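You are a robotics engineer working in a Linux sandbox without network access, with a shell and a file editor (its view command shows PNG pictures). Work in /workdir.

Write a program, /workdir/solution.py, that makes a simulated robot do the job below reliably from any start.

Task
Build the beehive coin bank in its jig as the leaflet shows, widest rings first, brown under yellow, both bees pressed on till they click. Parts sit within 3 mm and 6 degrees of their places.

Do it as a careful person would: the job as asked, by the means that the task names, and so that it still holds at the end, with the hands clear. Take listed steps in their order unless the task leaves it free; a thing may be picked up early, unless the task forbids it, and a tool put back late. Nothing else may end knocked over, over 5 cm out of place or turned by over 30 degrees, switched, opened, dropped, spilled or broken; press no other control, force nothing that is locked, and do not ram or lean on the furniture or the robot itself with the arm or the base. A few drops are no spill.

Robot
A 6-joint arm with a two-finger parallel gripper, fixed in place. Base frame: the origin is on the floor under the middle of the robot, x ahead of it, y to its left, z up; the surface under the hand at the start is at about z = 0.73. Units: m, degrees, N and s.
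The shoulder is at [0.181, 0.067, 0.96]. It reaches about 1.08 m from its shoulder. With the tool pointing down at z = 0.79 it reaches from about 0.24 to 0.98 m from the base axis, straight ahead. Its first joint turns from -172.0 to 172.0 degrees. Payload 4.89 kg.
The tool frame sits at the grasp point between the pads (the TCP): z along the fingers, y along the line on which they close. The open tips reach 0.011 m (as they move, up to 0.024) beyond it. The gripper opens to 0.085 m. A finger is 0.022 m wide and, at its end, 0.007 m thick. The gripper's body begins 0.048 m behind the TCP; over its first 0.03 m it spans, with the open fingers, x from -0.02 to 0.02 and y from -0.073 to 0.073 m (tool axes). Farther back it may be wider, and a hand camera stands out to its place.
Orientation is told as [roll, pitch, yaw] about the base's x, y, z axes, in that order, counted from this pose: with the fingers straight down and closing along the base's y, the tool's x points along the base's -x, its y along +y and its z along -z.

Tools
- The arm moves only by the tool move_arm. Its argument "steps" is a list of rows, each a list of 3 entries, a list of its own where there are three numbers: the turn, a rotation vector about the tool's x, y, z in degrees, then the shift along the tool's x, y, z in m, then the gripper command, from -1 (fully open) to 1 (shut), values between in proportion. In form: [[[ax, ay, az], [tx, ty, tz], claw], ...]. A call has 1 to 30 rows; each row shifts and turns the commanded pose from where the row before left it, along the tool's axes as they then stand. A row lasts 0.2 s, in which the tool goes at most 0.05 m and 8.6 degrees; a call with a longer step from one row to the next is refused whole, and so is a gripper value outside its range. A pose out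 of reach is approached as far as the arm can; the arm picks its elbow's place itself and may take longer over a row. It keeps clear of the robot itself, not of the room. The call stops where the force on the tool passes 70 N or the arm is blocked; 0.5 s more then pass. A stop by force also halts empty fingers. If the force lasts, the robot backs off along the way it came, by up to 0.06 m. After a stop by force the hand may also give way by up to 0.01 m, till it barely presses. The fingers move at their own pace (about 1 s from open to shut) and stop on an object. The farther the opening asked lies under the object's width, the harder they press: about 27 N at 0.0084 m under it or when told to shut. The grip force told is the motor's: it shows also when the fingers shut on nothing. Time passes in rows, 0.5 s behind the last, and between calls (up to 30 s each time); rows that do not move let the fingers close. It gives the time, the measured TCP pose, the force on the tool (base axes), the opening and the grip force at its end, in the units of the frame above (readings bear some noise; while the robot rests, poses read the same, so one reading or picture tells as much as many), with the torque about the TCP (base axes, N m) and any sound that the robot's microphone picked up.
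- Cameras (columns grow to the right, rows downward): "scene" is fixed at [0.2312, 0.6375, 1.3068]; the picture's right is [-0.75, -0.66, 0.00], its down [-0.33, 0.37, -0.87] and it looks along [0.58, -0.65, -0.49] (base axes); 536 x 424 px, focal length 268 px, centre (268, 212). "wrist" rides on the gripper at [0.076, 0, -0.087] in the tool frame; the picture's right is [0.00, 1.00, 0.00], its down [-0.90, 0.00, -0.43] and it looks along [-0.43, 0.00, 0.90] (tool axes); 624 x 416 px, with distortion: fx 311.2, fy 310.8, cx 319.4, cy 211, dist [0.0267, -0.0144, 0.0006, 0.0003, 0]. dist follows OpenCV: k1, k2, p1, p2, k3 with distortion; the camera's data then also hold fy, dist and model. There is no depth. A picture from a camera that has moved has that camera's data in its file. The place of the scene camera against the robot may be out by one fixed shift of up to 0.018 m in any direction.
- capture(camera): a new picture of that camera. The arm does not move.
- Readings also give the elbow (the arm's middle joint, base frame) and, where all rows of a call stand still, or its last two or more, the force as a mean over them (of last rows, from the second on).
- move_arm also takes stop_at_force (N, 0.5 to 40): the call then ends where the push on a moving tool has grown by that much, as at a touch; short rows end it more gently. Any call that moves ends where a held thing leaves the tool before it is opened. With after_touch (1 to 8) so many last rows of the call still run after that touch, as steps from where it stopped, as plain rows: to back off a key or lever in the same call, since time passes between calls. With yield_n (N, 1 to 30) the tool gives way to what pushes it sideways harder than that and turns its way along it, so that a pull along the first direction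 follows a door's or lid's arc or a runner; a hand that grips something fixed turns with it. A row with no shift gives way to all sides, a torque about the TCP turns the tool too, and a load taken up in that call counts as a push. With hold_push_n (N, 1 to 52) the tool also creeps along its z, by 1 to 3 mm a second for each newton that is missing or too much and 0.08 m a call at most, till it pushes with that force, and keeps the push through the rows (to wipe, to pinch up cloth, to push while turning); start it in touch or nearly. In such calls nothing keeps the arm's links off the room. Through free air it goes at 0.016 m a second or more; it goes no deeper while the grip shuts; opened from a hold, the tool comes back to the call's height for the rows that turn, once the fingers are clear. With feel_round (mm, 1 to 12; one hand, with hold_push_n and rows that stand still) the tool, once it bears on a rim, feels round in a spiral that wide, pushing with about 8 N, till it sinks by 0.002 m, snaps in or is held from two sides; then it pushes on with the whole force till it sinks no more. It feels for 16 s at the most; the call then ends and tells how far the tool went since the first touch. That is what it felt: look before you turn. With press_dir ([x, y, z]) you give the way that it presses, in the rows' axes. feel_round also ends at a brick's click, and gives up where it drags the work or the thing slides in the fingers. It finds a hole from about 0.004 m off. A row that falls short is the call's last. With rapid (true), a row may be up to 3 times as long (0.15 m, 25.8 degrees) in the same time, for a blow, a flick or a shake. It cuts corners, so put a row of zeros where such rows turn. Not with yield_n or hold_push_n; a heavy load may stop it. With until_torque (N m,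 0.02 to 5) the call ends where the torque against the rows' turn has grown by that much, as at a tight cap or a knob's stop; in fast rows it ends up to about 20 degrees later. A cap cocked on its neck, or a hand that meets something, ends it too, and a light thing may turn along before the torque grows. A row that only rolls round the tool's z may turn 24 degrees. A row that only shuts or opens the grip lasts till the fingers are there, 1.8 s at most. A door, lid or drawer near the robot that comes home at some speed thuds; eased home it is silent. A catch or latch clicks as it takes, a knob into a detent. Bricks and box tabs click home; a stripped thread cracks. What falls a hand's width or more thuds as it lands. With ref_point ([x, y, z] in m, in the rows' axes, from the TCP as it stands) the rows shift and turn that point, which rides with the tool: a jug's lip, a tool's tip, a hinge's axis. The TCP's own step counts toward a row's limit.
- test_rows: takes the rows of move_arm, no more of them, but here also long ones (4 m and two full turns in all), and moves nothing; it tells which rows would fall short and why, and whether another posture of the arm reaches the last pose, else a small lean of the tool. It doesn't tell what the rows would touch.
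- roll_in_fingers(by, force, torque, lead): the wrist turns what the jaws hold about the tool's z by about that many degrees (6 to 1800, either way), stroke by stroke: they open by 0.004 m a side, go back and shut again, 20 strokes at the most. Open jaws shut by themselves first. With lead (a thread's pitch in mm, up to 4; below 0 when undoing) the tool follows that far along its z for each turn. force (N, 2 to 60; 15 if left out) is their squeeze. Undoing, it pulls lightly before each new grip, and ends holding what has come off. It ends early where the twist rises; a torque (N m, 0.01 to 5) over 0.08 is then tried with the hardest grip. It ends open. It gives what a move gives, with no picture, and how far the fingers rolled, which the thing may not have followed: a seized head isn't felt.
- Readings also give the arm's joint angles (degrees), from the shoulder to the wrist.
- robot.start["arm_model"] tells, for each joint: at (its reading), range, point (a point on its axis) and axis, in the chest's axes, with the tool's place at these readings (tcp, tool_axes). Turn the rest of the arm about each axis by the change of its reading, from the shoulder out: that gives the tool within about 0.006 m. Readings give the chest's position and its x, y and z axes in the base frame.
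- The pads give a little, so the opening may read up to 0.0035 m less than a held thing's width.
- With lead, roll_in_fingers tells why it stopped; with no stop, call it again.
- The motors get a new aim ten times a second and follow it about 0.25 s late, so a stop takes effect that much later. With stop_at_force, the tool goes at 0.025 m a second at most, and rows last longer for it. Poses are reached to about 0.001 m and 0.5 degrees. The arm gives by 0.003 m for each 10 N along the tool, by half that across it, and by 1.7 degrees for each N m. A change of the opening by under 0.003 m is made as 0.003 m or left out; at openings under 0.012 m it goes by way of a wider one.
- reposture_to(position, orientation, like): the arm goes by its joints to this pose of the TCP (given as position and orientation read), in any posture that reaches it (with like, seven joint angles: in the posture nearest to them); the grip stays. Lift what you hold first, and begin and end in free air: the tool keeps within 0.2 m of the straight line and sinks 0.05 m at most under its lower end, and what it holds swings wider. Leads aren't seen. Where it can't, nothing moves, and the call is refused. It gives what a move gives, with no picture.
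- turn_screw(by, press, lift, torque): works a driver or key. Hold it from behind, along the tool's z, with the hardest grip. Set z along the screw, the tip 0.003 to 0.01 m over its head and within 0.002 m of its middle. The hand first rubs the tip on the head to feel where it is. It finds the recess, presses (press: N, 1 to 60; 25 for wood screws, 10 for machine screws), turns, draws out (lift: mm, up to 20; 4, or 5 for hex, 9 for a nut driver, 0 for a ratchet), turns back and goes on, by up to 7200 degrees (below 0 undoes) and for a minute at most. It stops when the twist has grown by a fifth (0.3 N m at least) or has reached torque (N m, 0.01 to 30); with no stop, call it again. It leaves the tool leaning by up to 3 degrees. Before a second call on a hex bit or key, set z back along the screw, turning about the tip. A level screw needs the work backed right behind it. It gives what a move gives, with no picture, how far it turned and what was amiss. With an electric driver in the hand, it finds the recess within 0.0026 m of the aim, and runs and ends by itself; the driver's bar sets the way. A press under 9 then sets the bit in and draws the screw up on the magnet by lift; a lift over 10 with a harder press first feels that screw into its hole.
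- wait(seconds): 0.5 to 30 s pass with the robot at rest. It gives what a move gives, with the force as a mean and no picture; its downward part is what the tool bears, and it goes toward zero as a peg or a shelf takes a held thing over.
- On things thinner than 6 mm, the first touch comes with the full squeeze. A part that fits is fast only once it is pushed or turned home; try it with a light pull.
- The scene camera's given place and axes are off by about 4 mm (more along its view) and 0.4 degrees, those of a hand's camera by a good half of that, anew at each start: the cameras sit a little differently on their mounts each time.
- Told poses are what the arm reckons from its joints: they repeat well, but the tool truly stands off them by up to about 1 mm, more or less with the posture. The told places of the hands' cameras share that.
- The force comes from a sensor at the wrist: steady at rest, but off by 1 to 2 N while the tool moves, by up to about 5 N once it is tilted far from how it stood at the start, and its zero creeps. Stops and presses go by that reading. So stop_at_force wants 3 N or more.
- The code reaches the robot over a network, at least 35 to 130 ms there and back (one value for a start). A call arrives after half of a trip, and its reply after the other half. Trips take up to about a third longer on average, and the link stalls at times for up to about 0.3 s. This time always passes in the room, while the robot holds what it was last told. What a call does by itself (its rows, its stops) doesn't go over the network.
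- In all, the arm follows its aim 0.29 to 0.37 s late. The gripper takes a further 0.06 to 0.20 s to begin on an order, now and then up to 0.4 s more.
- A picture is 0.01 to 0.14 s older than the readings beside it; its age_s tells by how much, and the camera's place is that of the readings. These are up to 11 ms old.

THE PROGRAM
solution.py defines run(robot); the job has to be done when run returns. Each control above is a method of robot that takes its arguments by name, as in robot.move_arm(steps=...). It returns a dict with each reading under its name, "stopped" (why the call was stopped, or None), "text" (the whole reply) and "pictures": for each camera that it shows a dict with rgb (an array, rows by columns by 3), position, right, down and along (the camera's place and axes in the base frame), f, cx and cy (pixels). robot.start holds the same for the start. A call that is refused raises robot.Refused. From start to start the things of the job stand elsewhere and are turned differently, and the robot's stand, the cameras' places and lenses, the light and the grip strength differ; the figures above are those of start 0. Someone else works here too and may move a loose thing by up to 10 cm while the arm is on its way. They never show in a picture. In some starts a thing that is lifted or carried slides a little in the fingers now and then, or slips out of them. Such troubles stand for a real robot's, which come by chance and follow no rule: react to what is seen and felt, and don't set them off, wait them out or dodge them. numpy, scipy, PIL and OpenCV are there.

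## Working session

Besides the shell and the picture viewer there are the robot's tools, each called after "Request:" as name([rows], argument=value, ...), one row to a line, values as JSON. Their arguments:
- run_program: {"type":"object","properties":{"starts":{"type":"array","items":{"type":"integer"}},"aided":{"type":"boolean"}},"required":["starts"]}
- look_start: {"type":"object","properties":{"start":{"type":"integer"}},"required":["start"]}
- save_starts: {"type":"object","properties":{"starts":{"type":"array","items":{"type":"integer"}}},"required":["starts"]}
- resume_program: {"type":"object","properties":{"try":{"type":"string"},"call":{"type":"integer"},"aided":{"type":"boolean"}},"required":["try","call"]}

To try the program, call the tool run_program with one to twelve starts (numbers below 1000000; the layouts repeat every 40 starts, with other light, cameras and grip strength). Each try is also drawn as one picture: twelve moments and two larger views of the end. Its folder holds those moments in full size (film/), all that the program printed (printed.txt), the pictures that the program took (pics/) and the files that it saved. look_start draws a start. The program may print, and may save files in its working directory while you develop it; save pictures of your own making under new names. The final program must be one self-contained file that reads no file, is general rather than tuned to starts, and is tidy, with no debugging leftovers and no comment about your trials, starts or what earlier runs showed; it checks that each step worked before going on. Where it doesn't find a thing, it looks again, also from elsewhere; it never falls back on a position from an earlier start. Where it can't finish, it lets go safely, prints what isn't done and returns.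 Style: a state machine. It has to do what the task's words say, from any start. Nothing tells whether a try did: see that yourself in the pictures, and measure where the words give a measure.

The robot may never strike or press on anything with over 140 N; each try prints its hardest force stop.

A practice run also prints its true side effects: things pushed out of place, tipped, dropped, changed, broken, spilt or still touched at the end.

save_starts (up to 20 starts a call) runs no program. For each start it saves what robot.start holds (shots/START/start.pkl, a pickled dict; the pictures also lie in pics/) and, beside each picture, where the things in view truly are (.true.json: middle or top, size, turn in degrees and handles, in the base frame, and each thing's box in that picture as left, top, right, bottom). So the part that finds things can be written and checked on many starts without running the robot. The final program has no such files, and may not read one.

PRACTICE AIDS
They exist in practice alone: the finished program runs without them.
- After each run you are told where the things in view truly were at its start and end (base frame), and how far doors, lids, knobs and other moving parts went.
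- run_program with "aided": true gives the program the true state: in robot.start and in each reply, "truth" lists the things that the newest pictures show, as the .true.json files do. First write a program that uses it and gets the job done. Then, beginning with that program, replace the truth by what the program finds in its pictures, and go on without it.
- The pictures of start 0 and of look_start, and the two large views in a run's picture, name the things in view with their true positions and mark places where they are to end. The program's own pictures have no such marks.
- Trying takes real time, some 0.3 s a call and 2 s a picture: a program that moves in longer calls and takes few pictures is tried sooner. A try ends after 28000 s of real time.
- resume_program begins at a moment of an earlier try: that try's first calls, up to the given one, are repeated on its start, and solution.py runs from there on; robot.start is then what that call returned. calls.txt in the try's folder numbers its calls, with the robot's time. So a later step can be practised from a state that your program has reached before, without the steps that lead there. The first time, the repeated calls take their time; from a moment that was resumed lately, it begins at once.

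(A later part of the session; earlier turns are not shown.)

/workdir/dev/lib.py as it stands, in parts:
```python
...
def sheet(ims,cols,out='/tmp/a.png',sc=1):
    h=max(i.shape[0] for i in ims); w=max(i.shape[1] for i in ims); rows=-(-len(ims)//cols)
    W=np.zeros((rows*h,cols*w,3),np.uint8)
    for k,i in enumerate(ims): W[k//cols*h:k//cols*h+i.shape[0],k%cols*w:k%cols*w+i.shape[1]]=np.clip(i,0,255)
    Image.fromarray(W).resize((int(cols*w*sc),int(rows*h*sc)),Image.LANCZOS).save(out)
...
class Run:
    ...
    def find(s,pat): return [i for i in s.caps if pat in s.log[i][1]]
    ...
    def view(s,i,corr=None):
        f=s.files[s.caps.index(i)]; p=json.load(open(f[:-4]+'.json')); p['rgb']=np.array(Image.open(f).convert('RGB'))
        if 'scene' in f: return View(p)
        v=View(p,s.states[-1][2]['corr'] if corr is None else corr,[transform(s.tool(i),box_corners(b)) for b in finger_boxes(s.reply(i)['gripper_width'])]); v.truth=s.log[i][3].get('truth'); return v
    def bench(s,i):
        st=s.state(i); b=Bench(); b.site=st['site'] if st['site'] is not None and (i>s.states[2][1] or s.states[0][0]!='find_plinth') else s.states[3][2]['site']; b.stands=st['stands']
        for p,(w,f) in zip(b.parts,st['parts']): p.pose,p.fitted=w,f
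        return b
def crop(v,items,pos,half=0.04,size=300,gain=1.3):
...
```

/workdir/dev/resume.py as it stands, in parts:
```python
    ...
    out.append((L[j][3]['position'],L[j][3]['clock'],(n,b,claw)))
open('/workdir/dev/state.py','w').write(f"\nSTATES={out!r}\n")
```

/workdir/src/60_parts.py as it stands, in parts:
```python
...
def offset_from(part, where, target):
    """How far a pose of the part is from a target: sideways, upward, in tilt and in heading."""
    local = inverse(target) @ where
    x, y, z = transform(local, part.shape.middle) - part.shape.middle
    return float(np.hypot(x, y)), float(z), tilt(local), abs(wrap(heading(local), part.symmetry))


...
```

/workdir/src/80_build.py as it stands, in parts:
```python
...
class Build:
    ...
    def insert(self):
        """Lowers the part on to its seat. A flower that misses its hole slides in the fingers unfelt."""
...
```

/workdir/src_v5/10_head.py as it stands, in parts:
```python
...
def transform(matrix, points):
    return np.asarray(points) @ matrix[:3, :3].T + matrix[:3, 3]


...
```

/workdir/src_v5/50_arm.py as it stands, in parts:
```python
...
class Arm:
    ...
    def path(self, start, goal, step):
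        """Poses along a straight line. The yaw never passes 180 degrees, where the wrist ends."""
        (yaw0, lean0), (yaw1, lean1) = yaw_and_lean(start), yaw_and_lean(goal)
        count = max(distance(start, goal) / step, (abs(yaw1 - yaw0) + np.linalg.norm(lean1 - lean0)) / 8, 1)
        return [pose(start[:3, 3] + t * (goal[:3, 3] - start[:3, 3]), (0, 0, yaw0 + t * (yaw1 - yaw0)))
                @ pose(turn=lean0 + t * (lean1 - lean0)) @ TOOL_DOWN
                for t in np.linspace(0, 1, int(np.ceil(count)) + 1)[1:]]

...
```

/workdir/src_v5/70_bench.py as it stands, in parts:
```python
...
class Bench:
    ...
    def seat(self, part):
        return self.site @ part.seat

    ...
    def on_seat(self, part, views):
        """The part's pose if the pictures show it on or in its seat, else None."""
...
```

Request:
run_program(starts=[64,65,66,67,68,69,70,71,72,73,74,75])

```text
start 64: the program ran to its end; ended at 416 s after 240 calls; force stops 0; side effects: none; picture: runs/040_start64/film.png
truly, at the start (base frame, m): widest brown ring middle [0.735, -0.333, 0.756], turned -90.0 degrees; widest yellow ring middle [0.735, 0.233, 0.756], turned -90.0 degrees; wide brown ring middle [0.798, 0.122, 0.756], turned -90.0 degrees; wide yellow ring middle [0.798, -0.222, 0.756], turned -90.0 degrees; narrow brown ring middle [0.65, -0.222, 0.756], turned -90.0 degrees; narrow yellow ring middle [0.65, 0.122, 0.756], turned -90.0 degrees; narrowest brown ring middle [0.59, 0.233, 0.756], turned -90.0 degrees; narrowest yellow ring middle [0.59, -0.333, 0.756], turned -90.0 degrees; slotted hive roof middle [0.572, -0.05, 0.756], turned -90.0 degrees; pink card flower middle [0.805, -0.095, 0.776], turned -90.0 degrees; blue card flower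 middle [0.805, -0.005, 0.776], turned -90.0 degrees; bee cap middle [0.572, 0.032, 0.763], turned -90.0 degrees; bee cap middle [0.572, -0.132, 0.763], turned -90.0 degrees; hive plinth middle [0.69, -0.05, 0.82], turned -90.0 degrees; beehive board middle [0.69, -0.05, 0.747], turned -90.0 degrees
truly, at the end (base frame, m): widest brown ring middle [0.691, -0.051, 0.774], turned -90.0 degrees; widest yellow ring middle [0.691, -0.051, 0.786], turned -90.0 degrees; wide brown ring middle [0.69, -0.051, 0.798], turned -90.0 degrees; wide yellow ring middle [0.691, -0.05, 0.81], turned -90.0 degrees; narrow brown ring middle [0.691, -0.05, 0.822], turned -90.0 degrees; narrow yellow ring middle [0.691, -0.05, 0.834], turned -90.0 degrees; narrowest brown ring middle [0.691, -0.05, 0.846], turned -90.0 degrees; narrowest yellow ring middle [0.69, -0.05, 0.858], turned -89.0 degrees; slotted hive roof middle [0.691, -0.05, 0.87], turned -90.0 degrees; pink card flower middle [0.654, 0.018, 0.782], turned -90.0 degrees; blue card flower middle [0.654, -0.118, 0.782], turned -90.0 degrees; bee cap middle [0.69, -0.028, 0.891], turned -90.0 degrees; bee cap middle [0.69, -0.072, 0.891], turned -90.0 degrees; hive plinth middle [0.69, -0.05, 0.82], turned -90.0 degrees; beehive board middle [0.69, -0.05, 0.747], turned -90.0 degrees
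wide brown ring fin fin fin gra car ali ins ver nex
last: ins fin None []

start 65: the program ran to its end; ended at 405 s after 234 calls; force stops 0; side effects: none; picture: runs/040_start65/film.png
truly, at the start (base frame, m): widest brown ring middle [0.835, -0.233, 0.756], turned -90.0 degrees; widest yellow ring middle [0.835, 0.333, 0.756], turned -90.0 degrees; wide brown ring middle [0.898, 0.222, 0.756], turned -90.0 degrees; wide yellow ring middle [0.898, -0.122, 0.756], turned -90.0 degrees; narrow brown ring middle [0.75, -0.122, 0.756], turned -90.0 degrees; narrow yellow ring middle [0.75, 0.222, 0.756], turned -90.0 degrees; narrowest brown ring middle [0.69, 0.333, 0.756], turned -90.0 degrees; narrowest yellow ring middle [0.69, -0.233, 0.756], turned -90.0 degrees; slotted hive roof middle [0.672, 0.05, 0.756], turned -90.0 degrees; pink card flower middle [0.905, 0.005, 0.776], turned -90.0 degrees; blue card flower middle [0.905, 0.095, 0.776], turned -90.0 degrees; bee cap middle [0.672, 0.132, 0.763], turned -90.0 degrees; bee cap middle [0.672, -0.032, 0.763], turned -90.0 degrees; hive plinth middle [0.79, 0.05, 0.82], turned -90.0 degrees; beehive board middle [0.79, 0.05, 0.747], turned -90.0 degrees
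truly, at the end (base frame, m): widest brown ring middle [0.79, 0.049, 0.774], turned -90.0 degrees; widest yellow ring middle [0.79, 0.05, 0.786], turned -90.0 degrees; wide brown ring middle [0.79, 0.049, 0.798], turned -90.0 degrees; wide yellow ring middle [0.791, 0.05, 0.81], turned -90.0 degrees; narrow brown ring middle [0.79, 0.05, 0.822], turned -90.0 degrees; narrow yellow ring middle [0.791, 0.05, 0.834], turned -90.0 degrees; narrowest brown ring middle [0.791, 0.05, 0.846], turned -90.0 degrees; narrowest yellow ring middle [0.79, 0.05, 0.858], turned -90.0 degrees; slotted hive roof middle [0.791, 0.05, 0.87], turned -90.0 degrees; pink card flower middle [0.754, 0.118, 0.782], turned -90.0 degrees; blue card flower middle [0.755, -0.018, 0.782], turned -90.0 degrees; bee cap middle [0.79, 0.072, 0.891], turned -90.0 degrees; bee cap middle [0.79, 0.028, 0.891], turned -90.0 degrees; hive plinth middle [0.79, 0.05, 0.82], turned -90.0 degrees; beehive board middle [0.79, 0.05, 0.747], turned -90.0 degrees
last: ins fin None []

start 66: the program ran to its end; ended at 400 s after 234 calls; force stops 0; side effects: none; picture: runs/040_start66/film.png
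truly, at the start (base frame, m): widest brown ring middle [0.835, -0.233, 0.756], turned -90.0 degrees; widest yellow ring middle [0.835, 0.333, 0.756], turned -90.0 degrees; wide brown ring middle [0.898, 0.222, 0.756], turned -90.0 degrees; wide yellow ring middle [0.898, -0.122, 0.756], turned -90.0 degrees; narrow brown ring middle [0.75, -0.122, 0.756], turned -90.0 degrees; narrow yellow ring middle [0.75, 0.222, 0.756], turned -90.0 degrees; narrowest brown ring middle [0.69, 0.333, 0.756], turned -90.0 degrees; narrowest yellow ring middle [0.69, -0.233, 0.756], turned -90.0 degrees; slotted hive roof middle [0.672, 0.05, 0.756], turned -90.0 degrees; pink card flower middle [0.905, 0.005, 0.776], turned -90.0 degrees; blue card flower middle [0.905, 0.095, 0.776], turned -90.0 degrees; bee cap middle [0.672, 0.132, 0.763], turned -90.0 degrees; bee cap middle [0.672, -0.032, 0.763], turned -90.0 degrees
truly, at the end (base frame, m): widest brown ring middle [0.791, 0.049, 0.774], turned -90.0 degrees; widest yellow ring middle [0.79, 0.05, 0.786], turned -90.0 degrees; wide brown ring middle [0.79, 0.05, 0.798], turned -90.0 degrees; wide yellow ring middle [0.79, 0.05, 0.81], turned -90.0 degrees; narrow brown ring middle [0.79, 0.049, 0.822], turned -90.0 degrees; narrow yellow ring middle [0.791, 0.049, 0.834], turned -90.0 degrees; narrowest brown ring middle [0.791, 0.049, 0.846], turned -90.0 degrees; narrowest yellow ring middle [0.79, 0.049, 0.858], turned -89.0 degrees; slotted hive roof middle [0.79, 0.049, 0.87], turned -89.0 degrees; pink card flower middle [0.754, 0.118, 0.782], turned -91.0 degrees; blue card flower middle [0.755, -0.019, 0.782], turned -90.0 degrees; bee cap middle [0.79, 0.072, 0.891], turned -90.0 degrees; bee cap middle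 [0.79, 0.028, 0.891], turned -90.0 degrees; hive plinth middle [0.79, 0.05, 0.82], turned -90.0 degrees; beehive board middle [0.79, 0.05, 0.747], turned -90.0 degrees
last: ins fin None []

start 67: the program ran to its end; ended at 432 s after 252 calls; force stops 0; side effects: none; picture: runs/040_start67/film.png
truly, at the start (base frame, m): widest brown ring middle [0.835, -0.233, 0.756], turned -90.0 degrees; widest yellow ring middle [0.835, 0.333, 0.756], turned -90.0 degrees; wide brown ring middle [0.898, 0.222, 0.756], turned -90.0 degrees; wide yellow ring middle [0.898, -0.122, 0.756], turned -90.0 degrees; narrow brown ring middle [0.75, -0.122, 0.756], turned -90.0 degrees; narrow yellow ring middle [0.75, 0.222, 0.756], turned -90.0 degrees; narrowest brown ring middle [0.69, 0.333, 0.756], turned -90.0 degrees; narrowest yellow ring middle [0.69, -0.233, 0.756], turned -90.0 degrees; slotted hive roof middle [0.672, 0.05, 0.756], turned -90.0 degrees; pink card flower middle [0.905, 0.005, 0.776], turned -90.0 degrees; blue card flower middle [0.905, 0.095, 0.776], turned -90.0 degrees; bee cap middle [0.672, 0.132, 0.763], turned -90.0 degrees; bee cap middle [0.672, -0.032, 0.763], turned -90.0 degrees
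truly, at the end (base frame, m): widest brown ring middle [0.79, 0.049, 0.774], turned -90.0 degrees; widest yellow ring middle [0.79, 0.051, 0.786], turned -90.0 degrees; wide brown ring middle [0.79, 0.05, 0.798], turned -90.0 degrees; wide yellow ring middle [0.791, 0.051, 0.81], turned -90.0 degrees; narrow brown ring middle [0.791, 0.05, 0.822], turned -90.0 degrees; narrow yellow ring middle [0.791, 0.05, 0.834], turned -90.0 degrees; narrowest brown ring middle [0.791, 0.05, 0.846], turned -90.0 degrees; narrowest yellow ring middle [0.791, 0.05, 0.858], turned -90.0 degrees; slotted hive roof middle [0.791, 0.051, 0.87], turned -90.0 degrees; pink card flower middle [0.754, 0.118, 0.782], turned -90.0 degrees; blue card flower middle [0.754, -0.018, 0.782], turned -91.0 degrees; bee cap middle [0.79, 0.072, 0.891], turned -90.0 degrees; bee cap middle [0.79, 0.028, 0.891], turned -89.0 degrees; hive plinth middle [0.79, 0.05, 0.82], turned -90.0 degrees; beehive board middle [0.79, 0.05, 0.747], turned -90.0 degrees
wide brown ring fin gra car rec sea fin gra car ali ins ver nex
last: ins fin None []

start 68: the program ran to its end; ended at 658 s after 318 calls; force stops 0; side effects: none; picture: runs/040_start68/film.png
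truly, at the start (base frame, m): widest brown ring middle [0.885, -0.283, 0.756], turned -90.0 degrees; widest yellow ring middle [0.885, 0.283, 0.756], turned -90.0 degrees; wide brown ring middle [0.948, 0.172, 0.756], turned -90.0 degrees; wide yellow ring middle [0.948, -0.172, 0.756], turned -90.0 degrees; narrow brown ring middle [0.8, -0.172, 0.756], turned -90.0 degrees; narrow yellow ring middle [0.8, 0.172, 0.756], turned -90.0 degrees; narrowest brown ring middle [0.74, 0.283, 0.756], turned -90.0 degrees; narrowest yellow ring middle [0.74, -0.283, 0.756], turned -90.0 degrees; slotted hive roof middle [0.722, 0.0, 0.756], turned -90.0 degrees; pink card flower middle [0.955, -0.045, 0.776], turned -90.0 degrees; blue card flower middle [0.955, 0.045, 0.776], turned -90.0 degrees; bee cap middle [0.722, 0.082, 0.763], turned -90.0 degrees; bee cap middle [0.722, -0.082, 0.763], turned -90.0 degrees
truly, at the end (base frame, m): widest brown ring middle [0.841, -0.001, 0.774], turned -90.0 degrees; widest yellow ring middle [0.841, -0.001, 0.786], turned -90.0 degrees; wide brown ring middle [0.841, -0.001, 0.798], turned -90.0 degrees; wide yellow ring middle [0.841, -0.001, 0.81], turned -90.0 degrees; narrow brown ring middle [0.841, -0.001, 0.822], turned -90.0 degrees; narrow yellow ring middle [0.841, -0.001, 0.834], turned -90.0 degrees; narrowest brown ring middle [0.841, -0.001, 0.846], turned -90.0 degrees; narrowest yellow ring middle [0.841, -0.001, 0.858], turned -90.0 degrees; slotted hive roof middle [0.841, 0.0, 0.87], turned -90.0 degrees; pink card flower middle [0.805, 0.068, 0.782], turned -90.0 degrees; blue card flower middle [0.804, -0.069, 0.782], turned -90.0 degrees; bee cap middle [0.84, 0.021, 0.891], turned -90.0 degrees;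 bee cap middle [0.84, -0.023, 0.891], turned 90.0 degrees; hive plinth middle [0.84, -0.001, 0.82], turned -90.0 degrees; beehive board middle [0.84, 0.0, 0.747], turned -90.0 degrees
right bee fin gra car rec ver sea fin gra car lay sea fin gra car lay sea fin gra car ali ins ver nex
blue flower fin gra str ver nex
last: ins fin None []

start 69: the program ran to its end; ended at 432 s after 248 calls; force stops 0; side effects: none; picture: runs/040_start69/film.png
truly, at the start (base frame, m): widest brown ring middle [0.885, -0.233, 0.756], turned -90.0 degrees; widest yellow ring middle [0.885, 0.333, 0.756], turned -90.0 degrees; wide brown ring middle [0.948, 0.222, 0.756], turned -90.0 degrees; wide yellow ring middle [0.948, -0.122, 0.756], turned -90.0 degrees; narrow brown ring middle [0.8, -0.122, 0.756], turned -90.0 degrees; narrow yellow ring middle [0.8, 0.222, 0.756], turned -90.0 degrees; narrowest brown ring middle [0.74, 0.333, 0.756], turned -90.0 degrees; narrowest yellow ring middle [0.74, -0.233, 0.756], turned -90.0 degrees; slotted hive roof middle [0.722, 0.05, 0.756], turned -90.0 degrees; pink card flower middle [0.955, 0.005, 0.776], turned -90.0 degrees; blue card flower middle [0.955, 0.095, 0.776], turned -90.0 degrees; bee cap middle [0.722, 0.132, 0.763], turned -90.0 degrees; bee cap middle [0.722, -0.032, 0.763], turned -90.0 degrees
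truly, at the end (base frame, m): widest brown ring middle [0.84, 0.05, 0.774], turned -90.0 degrees; widest yellow ring middle [0.84, 0.05, 0.786], turned -90.0 degrees; wide brown ring middle [0.84, 0.049, 0.798], turned -90.0 degrees; wide yellow ring middle [0.84, 0.05, 0.81], turned -90.0 degrees; narrow brown ring middle [0.839, 0.05, 0.822], turned -90.0 degrees; narrow yellow ring middle [0.84, 0.05, 0.834], turned -90.0 degrees; narrowest brown ring middle [0.84, 0.05, 0.846], turned -90.0 degrees; narrowest yellow ring middle [0.84, 0.049, 0.858], turned -90.0 degrees; slotted hive roof middle [0.839, 0.05, 0.87], turned -90.0 degrees; pink card flower middle [0.803, 0.118, 0.782], turned -90.0 degrees; blue card flower middle [0.804, -0.018, 0.782], turned -93.0 degrees; bee cap middle [0.84, 0.072, 0.891], turned -90.0 degrees; bee cap middle [0.84, 0.028, 0.891], turned -90.0 degrees; hive plinth middle [0.84, 0.05, 0.82], turned -90.0 degrees; beehive board middle [0.84, 0.05, 0.747], turned -90.0 degrees
blue flower fin gra str ver nex
last: ins fin None []

start 70: the program ran to its end; ended at 415 s after 234 calls; force stops 0; side effects: none; picture: runs/040_start70/film.png
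truly, at the start (base frame, m): widest brown ring middle [0.785, -0.333, 0.756], turned -90.0 degrees; widest yellow ring middle [0.785, 0.233, 0.756], turned -90.0 degrees; wide brown ring middle [0.848, 0.122, 0.756], turned -90.0 degrees; wide yellow ring middle [0.848, -0.222, 0.756], turned -90.0 degrees; narrow brown ring middle [0.7, -0.222, 0.756], turned -90.0 degrees; narrow yellow ring middle [0.7, 0.122, 0.756], turned -90.0 degrees; narrowest brown ring middle [0.64, 0.233, 0.756], turned -90.0 degrees; narrowest yellow ring middle [0.64, -0.333, 0.756], turned -90.0 degrees; slotted hive roof middle [0.622, -0.05, 0.756], turned -90.0 degrees; pink card flower middle [0.855, -0.095, 0.776], turned -90.0 degrees; blue card flower middle [0.855, -0.005, 0.776], turned -90.0 degrees; bee cap middle [0.622, 0.032, 0.763], turned -90.0 degrees; bee cap middle [0.622, -0.132, 0.763], turned -90.0 degrees
truly, at the end (base frame, m): widest brown ring middle [0.741, -0.051, 0.774], turned -90.0 degrees; widest yellow ring middle [0.741, -0.051, 0.786], turned -90.0 degrees; wide brown ring middle [0.741, -0.051, 0.798], turned -90.0 degrees; wide yellow ring middle [0.741, -0.05, 0.81], turned -90.0 degrees; narrow brown ring middle [0.74, -0.05, 0.822], turned -90.0 degrees; narrow yellow ring middle [0.74, -0.05, 0.834], turned -90.0 degrees; narrowest brown ring middle [0.74, -0.05, 0.846], turned -90.0 degrees; narrowest yellow ring middle [0.74, -0.05, 0.858], turned -90.0 degrees; slotted hive roof middle [0.74, -0.05, 0.87], turned -90.0 degrees; pink card flower middle [0.705, 0.018, 0.782], turned -90.0 degrees; blue card flower middle [0.705, -0.119, 0.782], turned -90.0 degrees; bee cap middle [0.74, -0.028, 0.891], turned -90.0 degrees; bee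 cap middle [0.74, -0.072, 0.891], turned -90.0 degrees; hive plinth middle [0.74, -0.05, 0.82], turned -90.0 degrees; beehive board middle [0.74, -0.05, 0.747], turned -90.0 degrees
last: ins fin None []

start 71: the program ran to its end; ended at 405 s after 234 calls; force stops 0; side effects: none; picture: runs/040_start71/film.png
truly, at the start (base frame, m): widest brown ring middle [0.835, -0.233, 0.756], turned -90.0 degrees; widest yellow ring middle [0.835, 0.333, 0.756], turned -90.0 degrees; wide brown ring middle [0.898, 0.222, 0.756], turned -90.0 degrees; wide yellow ring middle [0.898, -0.122, 0.756], turned -90.0 degrees; narrow brown ring middle [0.75, -0.122, 0.756], turned -90.0 degrees; narrow yellow ring middle [0.75, 0.222, 0.756], turned -90.0 degrees; narrowest brown ring middle [0.69, 0.333, 0.756], turned -90.0 degrees; narrowest yellow ring middle [0.69, -0.233, 0.756], turned -90.0 degrees; slotted hive roof middle [0.672, 0.05, 0.756], turned -90.0 degrees; pink card flower middle [0.905, 0.005, 0.776], turned -90.0 degrees; blue card flower middle [0.905, 0.095, 0.776], turned -90.0 degrees; bee cap middle [0.672, 0.132, 0.763], turned -90.0 degrees; bee cap middle [0.672, -0.032, 0.763], turned -90.0 degrees; hive plinth middle [0.79, 0.05, 0.82], turned -90.0 degrees; beehive board middle [0.79, 0.05, 0.747], turned -90.0 degrees
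truly, at the end (base frame, m): widest brown ring middle [0.79, 0.049, 0.774], turned -90.0 degrees; widest yellow ring middle [0.789, 0.049, 0.786], turned -90.0 degrees; wide brown ring middle [0.789, 0.049, 0.798], turned -90.0 degrees; wide yellow ring middle [0.789, 0.049, 0.81], turned -90.0 degrees; narrow brown ring middle [0.789, 0.049, 0.822], turned -90.0 degrees; narrow yellow ring middle [0.789, 0.05, 0.834], turned -90.0 degrees; narrowest brown ring middle [0.789, 0.05, 0.846], turned -90.0 degrees; narrowest yellow ring middle [0.789, 0.049, 0.858], turned -90.0 degrees; slotted hive roof middle [0.789, 0.049, 0.87], turned -90.0 degrees; pink card flower middle [0.753, 0.118, 0.782], turned -90.0 degrees; blue card flower middle [0.754, -0.018, 0.782], turned -91.0 degrees; bee cap middle [0.79, 0.071, 0.891], turned -90.0 degrees; bee cap middle [0.79, 0.027, 0.891], turned -90.0 degrees; hive plinth middle [0.79, 0.049, 0.82], turned -90.0 degrees; beehive board middle [0.79, 0.05, 0.747], turned -90.0 degrees
last: ins fin None []

start 72: the program ran to its end; ended at 449 s after 242 calls; force stops 0; side effects: none; picture: runs/040_start72/film.png
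truly, at the start (base frame, m): widest brown ring middle [0.835, -0.233, 0.756], turned -90.0 degrees; widest yellow ring middle [0.835, 0.333, 0.756], turned -90.0 degrees; wide brown ring middle [0.898, 0.222, 0.756], turned -90.0 degrees; wide yellow ring middle [0.898, -0.122, 0.756], turned -90.0 degrees; narrow brown ring middle [0.75, -0.122, 0.756], turned -90.0 degrees; narrow yellow ring middle [0.75, 0.222, 0.756], turned -90.0 degrees; narrowest brown ring middle [0.69, 0.333, 0.756], turned -90.0 degrees; narrowest yellow ring middle [0.69, -0.233, 0.756], turned -90.0 degrees; slotted hive roof middle [0.672, 0.05, 0.756], turned -90.0 degrees; pink card flower middle [0.905, 0.005, 0.776], turned -90.0 degrees; blue card flower middle [0.905, 0.095, 0.776], turned -90.0 degrees; bee cap middle [0.672, 0.132, 0.763], turned -90.0 degrees; bee cap middle [0.672, -0.032, 0.763], turned -90.0 degrees
truly, at the end (base frame, m): widest brown ring middle [0.79, 0.05, 0.774], turned -89.0 degrees; widest yellow ring middle [0.79, 0.049, 0.786], turned -90.0 degrees; wide brown ring middle [0.79, 0.049, 0.798], turned -89.0 degrees; wide yellow ring middle [0.79, 0.05, 0.81], turned -89.0 degrees; narrow brown ring middle [0.79, 0.05, 0.822], turned -89.0 degrees; narrow yellow ring middle [0.79, 0.05, 0.834], turned -89.0 degrees; narrowest brown ring middle [0.79, 0.05, 0.846], turned -89.0 degrees; narrowest yellow ring middle [0.79, 0.05, 0.858], turned -90.0 degrees; slotted hive roof middle [0.79, 0.049, 0.87], turned -90.0 degrees; pink card flower middle [0.753, 0.118, 0.782], turned -90.0 degrees; blue card flower middle [0.754, -0.019, 0.782], turned -90.0 degrees; bee cap middle [0.79, 0.072, 0.891], turned -90.0 degrees; bee cap middle [0.79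, 0.028, 0.891], turned -90.0 degrees; hive plinth middle [0.79, 0.05, 0.82], turned -90.0 degrees; beehive board middle [0.79, 0.05, 0.747], turned -90.0 degrees
last: ins fin None []

start 73: the program ran to its end; ended at 379 s after 233 calls; force stops 0; side effects: none; picture: runs/040_start73/film.png
truly, at the start (base frame, m): widest brown ring middle [0.835, -0.233, 0.756], turned -90.0 degrees; widest yellow ring middle [0.835, 0.333, 0.756], turned -90.0 degrees; wide brown ring middle [0.898, 0.222, 0.756], turned -90.0 degrees; wide yellow ring middle [0.898, -0.122, 0.756], turned -90.0 degrees; narrow brown ring middle [0.75, -0.122, 0.756], turned -90.0 degrees; narrow yellow ring middle [0.75, 0.222, 0.756], turned -90.0 degrees; narrowest brown ring middle [0.69, 0.333, 0.756], turned -90.0 degrees; narrowest yellow ring middle [0.69, -0.233, 0.756], turned -90.0 degrees; slotted hive roof middle [0.672, 0.05, 0.756], turned -90.0 degrees; pink card flower middle [0.905, 0.005, 0.776], turned -90.0 degrees; blue card flower middle [0.905, 0.095, 0.776], turned -90.0 degrees; bee cap middle [0.672, 0.132, 0.763], turned -90.0 degrees; bee cap middle [0.672, -0.032, 0.763], turned -90.0 degrees
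truly, at the end (base frame, m): widest brown ring middle [0.79, 0.049, 0.774], turned -90.0 degrees; widest yellow ring middle [0.791, 0.049, 0.786], turned -90.0 degrees; wide brown ring middle [0.791, 0.049, 0.798], turned -90.0 degrees; wide yellow ring middle [0.791, 0.05, 0.81], turned -90.0 degrees; narrow brown ring middle [0.79, 0.049, 0.822], turned -90.0 degrees; narrow yellow ring middle [0.791, 0.049, 0.834], turned -90.0 degrees; narrowest brown ring middle [0.791, 0.049, 0.846], turned -90.0 degrees; narrowest yellow ring middle [0.791, 0.049, 0.858], turned -90.0 degrees; slotted hive roof middle [0.79, 0.049, 0.87], turned -90.0 degrees; pink card flower middle [0.754, 0.118, 0.782], turned -90.0 degrees; blue card flower middle [0.755, -0.019, 0.782], turned -90.0 degrees; bee cap middle [0.79, 0.072, 0.891], turned -90.0 degrees; bee cap middle [0.79, 0.028, 0.891], turned -90.0 degrees; hive plinth middle [0.79, 0.05, 0.82], turned -90.0 degrees; beehive board middle [0.79, 0.05, 0.747], turned -90.0 degrees
last: ins fin None []

start 74: the program ran to its end; ended at 401 s after 234 calls; force stops 0; side effects: none; picture: runs/040_start74/film.png
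truly, at the start (base frame, m): widest brown ring middle [0.885, -0.233, 0.756], turned -90.0 degrees; widest yellow ring middle [0.885, 0.333, 0.756], turned -90.0 degrees; wide brown ring middle [0.948, 0.222, 0.756], turned -90.0 degrees; wide yellow ring middle [0.948, -0.122, 0.756], turned -90.0 degrees; narrow brown ring middle [0.8, -0.122, 0.756], turned -90.0 degrees; narrow yellow ring middle [0.8, 0.222, 0.756], turned -90.0 degrees; narrowest brown ring middle [0.74, 0.333, 0.756], turned -90.0 degrees; narrowest yellow ring middle [0.74, -0.233, 0.756], turned -90.0 degrees; slotted hive roof middle [0.722, 0.05, 0.756], turned -90.0 degrees; pink card flower middle [0.955, 0.005, 0.776], turned -90.0 degrees; blue card flower middle [0.955, 0.095, 0.776], turned -90.0 degrees; bee cap middle [0.722, 0.132, 0.763], turned -90.0 degrees; bee cap middle [0.722, -0.032, 0.763], turned -90.0 degrees; hive plinth middle [0.84, 0.05, 0.82], turned -90.0 degrees; beehive board middle [0.84, 0.05, 0.747], turned -90.0 degrees
truly, at the end (base frame, m): widest brown ring middle [0.84, 0.051, 0.774], turned -90.0 degrees; widest yellow ring middle [0.84, 0.051, 0.786], turned -91.0 degrees; wide brown ring middle [0.84, 0.051, 0.798], turned -90.0 degrees; wide yellow ring middle [0.84, 0.05, 0.81], turned -90.0 degrees; narrow brown ring middle [0.84, 0.05, 0.822], turned -90.0 degrees; narrow yellow ring middle [0.84, 0.051, 0.834], turned -90.0 degrees; narrowest brown ring middle [0.84, 0.05, 0.846], turned -90.0 degrees; narrowest yellow ring middle [0.84, 0.051, 0.858], turned -90.0 degrees; slotted hive roof middle [0.84, 0.051, 0.87], turned -90.0 degrees; pink card flower middle [0.804, 0.118, 0.782], turned -90.0 degrees; blue card flower middle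 [0.804, -0.017, 0.782], turned -90.0 degrees; bee cap middle [0.84, 0.072, 0.891], turned -90.0 degrees; bee cap middle [0.84, 0.028, 0.891], turned -90.0 degrees; hive plinth middle [0.84, 0.05, 0.82], turned -90.0 degrees; beehive board middle [0.84, 0.05, 0.747], turned -90.0 degrees
last: ins fin None []

start 75: the program ran to its end; ended at 380 s after 233 calls; force stops 0; side effects: none; picture: runs/040_start75/film.png
truly, at the start (base frame, m): widest brown ring middle [0.835, -0.233, 0.756], turned -90.0 degrees; widest yellow ring middle [0.835, 0.333, 0.756], turned -90.0 degrees; wide brown ring middle [0.898, 0.222, 0.756], turned -90.0 degrees; wide yellow ring middle [0.898, -0.122, 0.756], turned -90.0 degrees; narrow brown ring middle [0.75, -0.122, 0.756], turned -90.0 degrees; narrow yellow ring middle [0.75, 0.222, 0.756], turned -90.0 degrees; narrowest brown ring middle [0.69, 0.333, 0.756], turned -90.0 degrees; narrowest yellow ring middle [0.69, -0.233, 0.756], turned -90.0 degrees; slotted hive roof middle [0.672, 0.05, 0.756], turned -90.0 degrees; pink card flower middle [0.905, 0.005, 0.776], turned -90.0 degrees; blue card flower middle [0.905, 0.095, 0.776], turned -90.0 degrees; bee cap middle [0.672, 0.132, 0.763], turned -90.0 degrees; bee cap middle [0.672, -0.032, 0.763], turned -90.0 degrees; hive plinth middle [0.79, 0.05, 0.82], turned -90.0 degrees; beehive board middle [0.79, 0.05, 0.747], turned -90.0 degrees
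truly, at the end (base frame, m): widest brown ring middle [0.791, 0.049, 0.774], turned -90.0 degrees; widest yellow ring middle [0.791, 0.05, 0.786], turned -90.0 degrees; wide brown ring middle [0.791, 0.05, 0.798], turned -90.0 degrees; wide yellow ring middle [0.791, 0.049, 0.81], turned -90.0 degrees; narrow brown ring middle [0.791, 0.049, 0.822], turned -90.0 degrees; narrow yellow ring middle [0.791, 0.05, 0.834], turned -90.0 degrees; narrowest brown ring middle [0.791, 0.049, 0.846], turned -90.0 degrees; narrowest yellow ring middle [0.791, 0.05, 0.858], turned -90.0 degrees; slotted hive roof middle [0.791, 0.049, 0.87], turned -90.0 degrees; pink card flower middle [0.754, 0.118, 0.782], turned -90.0 degrees; blue card flower middle [0.755, -0.019, 0.782], turned -89.0 degrees; bee cap middle [0.79, 0.072, 0.891], turned -90.0 degrees; bee cap middle [0.79, 0.028, 0.891], turned -90.0 degrees; hive plinth middle [0.79, 0.05, 0.82], turned -90.0 degrees; beehive board middle [0.79, 0.05, 0.747], turned -90.0 degrees
last: ins fin None []
```

```bash
cd /workdir; cp -r src src_v6; cat dev/calls.py; for s in 68 69; do echo == $s; grep -n "blue" runs/040_start$s/trace.txt | sed 's/cpu *[0-9.]* //; s/  */ /g' | cut -c1-130; done
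```

```text
import pickle,sys
L=pickle.load(open(sys.argv[1]+'/log.pkl','rb'))
for i in range(int(sys.argv[2]),min(int(sys.argv[3]),len(L))):
    n,tag,kw,r=L[i]
    if n=='capture': print(i,tag[:14],'look'); continue
    print(i,tag[:14],len(kw.get('steps',[])),{k[:4]:v for k,v in kw.items() if k not in('steps','press_dir')} or '',[round(x*1000) for x in r['position']],[round(x) for x in r['orientation']],'w',r['gripper_width'],r['finger_force'],'F',r['wrist_force'],(r['stopped'] or '')[:60],r.get('heard') or '')
== 68
106: 286 613.2 find:blue flower w42.4 f0.0 
107: 290 619.0 grasp:blue flower w26.4 f1.4 held [ 0.1 0. 60.1] 
108: 292 624.8 carry:blue flower w26.4 f1.4 held [ 0.1 0. 60.1] 
109: 293 624.8 align:blue flower w26.4 f1.4 held [ 0.1 0. 59.9] 
110: 300 632.9 insert:blue flower w37.2 f0.0 
111: 302 634.6 verify:blue flower w37.2 f0.0 
112: 302 634.6 next_part:blue flower w37.2 f0.0 
113: 305 639.1 find:blue flower w34.1 f0.1 
114: 309 644.9 grasp:blue flower w27.2 f2.2 held [ 0.3 0. 64.8] 
115: 313 649.5 straighten:blue flower w34.8 f0.1 
116: 315 651.2 verify:blue flower w34.8 f0.0 
117: 315 651.2 next_part:blue flower w34.8 f0.0 
== 69
90: 215 384.5 find:blue flower w43.2 f0.0 
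91: 220 392.4 grasp:blue flower w26.8 f1.0 held [-0.4 0. 60.2] 
92: 222 398.1 carry:blue flower w26.8 f1.2 held [-0.4 0. 60.2] 
93: 223 398.1 align:blue flower w26.8 f1.2 held [-0.4 0. 59.2] 
94: 230 407.1 insert:blue flower w36.4 f0.0 
95: 232 408.9 verify:blue flower w36.4 f0.1 
96: 232 408.9 next_part:blue flower w36.4 f0.1 
97: 235 413.0 find:blue flower w42.4 f0.1 
98: 239 419.4 grasp:blue flower w26.0 f1.4 held [ 0.4 0. 60.2] 
99: 243 424.3 straighten:blue flower w37.2 f0.2 
100: 245 426.1 verify:blue flower w37.2 f0.1 
101: 245 426.1 next_part:blue flower w37.2 f0.1 
```

```bash
cd /workdir && cat dev/lib.py
```

```text
import glob,pickle,json,sys,time
import numpy as np
np.set_printoptions(precision=2,suppress=True,linewidth=170)
from PIL import Image
for f in sorted(glob.glob('/workdir/src/*.py')): exec(compile(open(f).read(),f,'exec'))
_st=pickle.load(open('/workdir/shots/0/start.pkl','rb'))
def _tool(r): return placed(np.block([[Rotation.from_euler('xyz',r['orientation'],degrees=True).as_matrix(),np.zeros((3,1))],[np.zeros((1,3)),np.ones((1,1))]])@TOOL_DOWN,r['position'])
NOM=inverse(_tool(_st))@camera_pose(_st['pictures']['wrist'])
M14=pose([-0.00064,-0.00284,0.00158],[0.09,-0.03,0.08])
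def fing(p,w): return [transform(camera_pose(p)@inverse(NOM),box_corners(b)) for b in finger_boxes(w)]
def loadv(f,corr=np.eye(4)):
    d=pickle.load(open(f,'rb')); p=d['pic']
    v=View(p,corr,fing(p,d['width'])); v.truth=d.get('truth'); return v
def loadpic(png,corr=np.eye(4),width=0.028):
    p=json.load(open(png[:-4]+'.json')); p['rgb']=np.array(Image.open(png).convert('RGB'))
    if 'wrist' in png: return View(p,corr,fing(p,width))
    return View(p)
def sheet(ims,cols,out='/tmp/a.png',sc=1):
    h=max(i.shape[0] for i in ims); w=max(i.shape[1] for i in ims); rows=-(-len(ims)//cols)
    W=np.zeros((rows*h,cols*w,3),np.uint8)
    for k,i in enumerate(ims): W[k//cols*h:k//cols*h+i.shape[0],k%cols*w:k%cols*w+i.shape[1]]=np.clip(i,0,255)
    Image.fromarray(W).resize((int(cols*w*sc),int(rows*h*sc)),Image.LANCZOS).save(out)
PAL={'green':(0,200,0),'yellow':(255,255,0),'amber':(120,120,0),'brown':(170,90,60),'orange':(255,120,0),'pink':(255,120,220),'blue':(40,80,255),'black':(70,0,110),'pale':(150,150,150)}
def classes(v):
    out=np.zeros_like(v.image)
    for n in ['pale','black','amber','green','brown','yellow','orange','pink','blue']:
        m=v.colour(n)[...,None]; out=out*(1-m)+m*np.array(PAL[n])
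    return out
def outline_mask(v,im):
    im=im.copy(); e=cv2.morphologyEx(v.clear,cv2.MORPH_GRADIENT,np.ones((2,2)))>0; im[e]=(255,0,0); return im
SH={}
for i,n in enumerate(['widest','wide','narrow','narrowest']):
    for c in ('brown','yellow'): SH[f'{n} {c} ring']=plate_shape(c,RING_RADII[i],(apothem(RING_RADII[i])-RING_WALL,WINDOW_HALF_WIDTH))
SH['slotted hive roof']=plate_shape('orange',ROOF_RADIUS,SLOT_HALF); SH['hive plinth']=plinth_shape(); SH['bee cap']=bee_shape()
for c in ('pink','blue'): SH[c+' card flower']=flower_shape(c)
def tpose(t):
    sh=SH[t['name']]; c=np.array(t['centre'])
    if t['name']=='hive plinth': c=np.r_[c[:2],0.75]
    else: c=c-sh.middle
    return pose(c,(0,0,t['yaw']+90))
def perr(a,b): return np.r_[(a[:3,3]-b[:3,3])*1000,wrap(heading(a)-heading(b),180),tilt(a)]
def draw(v,items,gain=1.2):
    im=np.clip(v.image*gain,0,255).astype(np.uint8); im=cv2.resize(im,None,fx=2,fy=2,interpolation=cv2.INTER_CUBIC)
    for sh,P in items:
        if sh.rim is not None:
            for q in v.project(transform(P,sh.rim[0])): cv2.circle(im,tuple(np.round(q*2+0.5).astype(int).tolist()),1,(255,0,255),-1)
        if sh.balls:
            e=transform(inverse(P),v.eye)[None]
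            for col,pts,nr,w in sh.marks:
                ex=exposure(sh,e,pts,nr,False)[0]
                for q in v.project(transform(P,pts))[ex>0.4]: cv2.circle(im,tuple(np.round(q*2+0.5).astype(int).tolist()),1,{'amber':(255,0,0),'black':(0,255,255),'pale':(0,0,255)}.get(col,(0,255,0)) if w>0 else (255,255,255),-1)
    return im
class Run:
    def __init__(s,d):
        s.d=d; s.log=pickle.load(open(d+'/log.pkl','rb')); s.states=[(n,i,pickle.loads(b)) for n,i,b in pickle.load(open(d+'/states.pkl','rb'))]
        s.caps=[i for i,e in enumerate(s.log) if e[0]=='capture']
        s.files=sorted(glob.glob(d+'/pics/*.png')); s.files=[f for f in s.files if not f.split('/')[-1].startswith('000_')]
        s.files=s.files[len(s.files)-len(s.caps):]
        assert len(s.files)==len(s.caps),(len(s.files),len(s.caps))
    def state(s,i): return [x for x in s.states if x[1]<=i][-1][2]
    def find(s,pat): return [i for i in s.caps if pat in s.log[i][1]]
    def reply(s,i): return [e[3] for e in s.log[:i+1] if 'position' in e[3]][-1]
    def tool(s,i): return _tool(s.reply(i))
    def view(s,i,corr=None):
        f=s.files[s.caps.index(i)]; p=json.load(open(f[:-4]+'.json')); p['rgb']=np.array(Image.open(f).convert('RGB'))
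        if 'scene' in f: return View(p)
        v=View(p,s.states[-1][2]['corr'] if corr is None else corr,[transform(s.tool(i),box_corners(b)) for b in finger_boxes(s.reply(i)['gripper_width'])]); v.truth=s.log[i][3].get('truth'); return v
    def bench(s,i):
        st=s.state(i); b=Bench(); b.site=st['site'] if st['site'] is not None and (i>s.states[2][1] or s.states[0][0]!='find_plinth') else s.states[3][2]['site']; b.stands=st['stands']
        for p,(w,f) in zip(b.parts,st['parts']): p.pose,p.fitted=w,f
        return b
def crop(v,items,pos,half=0.04,size=300,gain=1.3):
    q=v.project(np.array(pos)); r=max(int(half*v.pixels_per_metre(np.array(pos))),8); k=size/(2*r)
    im=cv2.resize(cv2.getRectSubPix(np.clip(v.image*gain,0,255).astype(np.float32),(2*r,2*r),tuple(map(float,q))),(size,size),interpolation=cv2.INTER_CUBIC)
    im=np.clip(im,0,255).astype(np.uint8)
    for sh,P in items:
        e=transform(inverse(P),v.eye)[None]
        groups=[(transform(P,sh.rim[0]),(255,0,255))] if not sh.balls else [(transform(P,pts)[exposure(sh,e,pts,nr,j>=len(sh.marks))[0]>0.4],({'amber':(255,0,0),'black':(0,255,255),'pale':(0,0,255)}.get(col,(255,255,0)) if w>0 else (255,255,255))) for j,(col,pts,nr,w) in enumerate(sh.marks+sh.halo)]
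        for pts,c in groups:
            for p in v.project(pts): cv2.circle(im,tuple(np.round((p-q)*k+size/2-0.5).astype(int).tolist()),1,c,-1)
    return im
class FakeRobot:
    def __init__(s,R,i): s.start={**_st,**R.reply(i)}
def build_at(R,i):
    B=Build(FakeRobot(R,i)); B.bench=R.bench(i); n=R.state(i)['part']; B.part=[p for p in B.bench.parts if p.name==n][0]; return B
def rooms(B):
    ob=np.vstack([B.bench.obstacles(but=B.part),B.bench.leaflet()])
    for k,w in enumerate(B.part.ways):
        for g in w.grasps:
            t=B.grasp_pose(g); r=[B.room(backed(t,b),g.opening,ob)*1000 for b in (0,0.03,0.06)]
            if min(r)>-500: print(k,t[:3,3]*1000,f'yaw {yaw_and_lean(t)[0]:.0f} lean {lean_of(t):.0f} up {distance(t,B.part.pose@g.tool)*1000:.1f}',np.array(r))
```

```bash
cd /workdir && python3 dev/calls.py runs/040_start68 286 315; echo; python3 dev/calls.py runs/040_start69 215 245; cat > /tmp/t.py <<'E'
import sys; sys.path.insert(0,'/workdir/dev')
from lib import *
ims=[]
for s in (68,69):
    R=Run(f'/workdir/runs/040_start{s}')
    idx=[i for i in R.find('blue flower') if R.log[i][1].split(':')[0] in('align','insert','verify')][:4]
    for i in idx:
        b=R.bench(i); p=b.parts[-1]; seat=b.seat(p); v=R.view(i)
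        w=b.on_seat(p,[v]) if 'verify' in R.log[i][1] else None
        if w is not None: print(s,i,offset_from(p,w,seat),(w-seat)[:3,3]*1000)
        ims.append(crop(v,[],transform(seat,[0,0,0.04]),0.04,300))
sheet(ims,4)
E
python3 /tmp/t.py
```

```text
286 grasp:blue flo 2  [956, 45, 854] [0, 0, 90] w 0.0424 0.1 F [-0.2, 0.3, -0.9]  
287 grasp:blue flo 9 {'stop': 5} [956, 46, 809] [0, 0, 90] w 0.0424 0.2 F [-0.2, -0.9, 0.1]  
288 grasp:blue flo look
289 grasp:blue flo 1  [956, 46, 810] [0, 0, 90] w 0.0264 1.4 F [0.1, -0.9, 1.0]  
290 carry:blue flo 4 {'stop': 10} [956, 45, 825] [0, 0, 90] w 0.0264 2.0 F [0.3, -0.1, -0.6]  
291 carry:blue flo 17  [805, -68, 840] [0, 0, 90] w 0.0264 1.4 F [0.3, -0.1, -0.2]  
292 align:blue flo look
293 insert:blue fl 2  [806, -68, 836] [0, 0, 90] w 0.0264 1.7 F [0.1, 0.0, -0.6]  
294 insert:blue fl 4 {'stop': 3} [805, -68, 821] [0, 0, 90] w 0.0264 1.1 F [0.0, -0.5, -0.2]  
295 insert:blue fl look
296 insert:blue fl 2 {'stop': 3} [805, -69, 815] [0, 0, 90] w 0.0264 1.8 F [0.8, -0.3, -0.5] stopped in row 2: the force on the tool changed by as much a 
297 insert:blue fl 1  [805, -69, 815] [0, 0, 90] w 0.0372 0.1 F [1.0, -0.3, -0.8]  
298 insert:blue fl 2 {'stop': 8} [805, -68, 823] [0, 0, 90] w 0.0372 0.1 F [-0.3, 0.4, -1.1]  
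299 insert:blue fl 2  [804, -68, 859] [0, 0, 90] w 0.0372 0.0 F [-0.2, -0.2, -0.6]  
300 verify:blue fl 5  [805, -68, 923] [0, 0, 90] w 0.0372 0.0 F [-0.3, -0.2, -0.7]  
301 verify:blue fl look
302 find:blue flow 1  [805, -68, 923] [0, 0, 90] w 0.0341 0.0 F [-0.8, -0.4, -0.4]  
303 find:blue flow 8  [806, -69, 880] [0, 0, 36] w 0.0341 0.1 F [0.0, 0.4, -0.4]  
304 find:blue flow look
305 grasp:blue flo 2  [806, -68, 865] [0, 0, 36] w 0.0341 0.0 F [0.2, -0.6, -0.3]  
306 grasp:blue flo 10 {'stop': 5} [806, -68, 820] [0, 0, 36] w 0.0341 0.1 F [0.5, 0.2, 1.8]  
307 grasp:blue flo look
308 grasp:blue flo 1  [806, -68, 820] [0, 0, 36] w 0.0272 2.2 F [0.1, -0.3, 2.3]  
309 straighten:blu 1 {'stop': 3} [805, -68, 820] [0, 0, 30] w 0.0268 1.5 F [0.2, -0.2, 0.9]  
310 straighten:blu 1  [804, -68, 820] [0, 0, 30] w 0.0348 0.1 F [-0.2, -0.4, 0.0]  
311 straighten:blu 2 {'stop': 8} [805, -68, 828] [0, 0, 30] w 0.0348 0.0 F [0.3, 0.6, -0.5]  
312 straighten:blu 2  [804, -68, 863] [0, 0, 30] w 0.0348 0.1 F [0.3, 0.3, -0.5]  
313 verify:blue fl 5  [805, -68, 924] [0, 0, 30] w 0.0348 0.0 F [-0.1, 0.0, -0.9]  
314 verify:blue fl look

215 grasp:blue flo 2  [955, 95, 854] [0, 0, 90] w 0.0432 0.1 F [-0.1, 0.8, -1.0]  
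216 grasp:blue flo 10 {'stop': 5} [954, 95, 809] [0, 0, 90] w 0.0432 0.0 F [-1.0, 0.3, -0.6]  
217 grasp:blue flo look
218 grasp:blue flo 1  [954, 95, 810] [0, 0, 90] w 0.0268 0.8 F [-0.8, 0.3, -0.9] stopped in row 1: the held thing left the tool; the commande 
219 grasp:blue flo 1  [954, 95, 810] [0, 0, 90] w 0.0268 1.0 F [-1.0, 0.3, -0.8]  
220 carry:blue flo 4 {'stop': 10} [954, 94, 826] [0, 0, 90] w 0.0268 0.5 F [-0.3, 0.6, -1.2]  
221 carry:blue flo 16  [803, -18, 839] [0, 0, 90] w 0.0268 1.2 F [0.5, 0.0, -0.6]  
222 align:blue flo look
223 insert:blue fl 2  [802, -19, 835] [0, 0, 90] w 0.0268 0.4 F [0.3, -0.6, -0.9]  
224 insert:blue fl 3 {'stop': 3} [803, -18, 821] [0, 0, 90] w 0.0268 0.5 F [-0.6, 0.0, -1.2]  
225 insert:blue fl look
226 insert:blue fl 2 {'stop': 3} [803, -18, 814] [0, 0, 90] w 0.0268 0.8 F [-0.6, 0.5, -1.0] stopped in row 2: the force on the tool changed by as much a 
227 insert:blue fl 1  [803, -18, 814] [0, 0, 90] w 0.0364 0.1 F [-0.6, 0.5, -1.0]  
228 insert:blue fl 3 {'stop': 8} [803, -18, 822] [0, 0, 90] w 0.0364 0.0 F [0.3, 0.4, -1.8]  
229 insert:blue fl 2  [803, -18, 857] [0, 0, 90] w 0.0364 0.0 F [0.2, 0.1, -2.3]  
230 verify:blue fl 5  [803, -18, 924] [0, 0, 90] w 0.0364 0.1 F [0.4, 0.1, -0.4]  
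231 verify:blue fl look
232 find:blue flow 1  [803, -18, 924] [0, 0, 90] w 0.0424 0.1 F [0.2, 0.3, -0.2]  
233 find:blue flow 7  [799, -18, 875] [0, 0, 91] w 0.0424 0.1 F [0.0, 0.1, -1.2]  
234 find:blue flow look
235 grasp:blue flo 2  [800, -18, 860] [0, 0, 92] w 0.0424 0.1 F [-0.5, -0.1, -1.2]  
236 grasp:blue flo 10 {'stop': 5} [801, -18, 815] [0, 0, 92] w 0.0424 0.0 F [0.0, 0.1, -0.9]  
237 grasp:blue flo look
238 grasp:blue flo 1  [800, -18, 816] [0, 0, 92] w 0.026 1.4 F [-0.6, 0.3, -0.6]  
239 straighten:blu 1 {'stop': 3} [803, -17, 816] [0, 0, 90] w 0.0255 1.1 F [-0.8, 1.0, -0.2]  
240 straighten:blu 1  [803, -17, 816] [0, 0, 90] w 0.0372 0.0 F [-0.9, 0.8, -0.4]  
241 straighten:blu 2 {'stop': 8} [803, -17, 823] [0, 0, 90] w 0.0372 0.0 F [0.4, 0.6, -1.3]  
242 straighten:blu 2  [802, -17, 858] [0, 0, 90] w 0.0372 0.2 F [-0.3, -0.1, -0.8]  
243 verify:blue fl 5  [802, -17, 923] [0, 0, 90] w 0.0372 0.1 F [-0.1, 0.9, -1.3]  
244 verify:blue fl look
68 301 (0.0012663937505249501, -3.469446951953614e-18, 8.537736462515939e-07, 5.994543008319191) [ 0.95 -0.84  0.  ]
68 314 (0.0011596739013584327, -3.469446951953614e-18, 8.537736462515939e-07, 0.24909345053014675) [ 0.44 -1.07  0.  ]
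69 231 (0.004436412877455879, -3.469446951953614e-18, 8.537736462515939e-07, 0.5893026157413637) [-4.43 -0.27  0.  ]
69 244 (4.9012360990732265e-05, -3.469446951953614e-18, 8.537736462515939e-07, 2.4853542139554605) [ 0.05 -0.01  0.  ]
```

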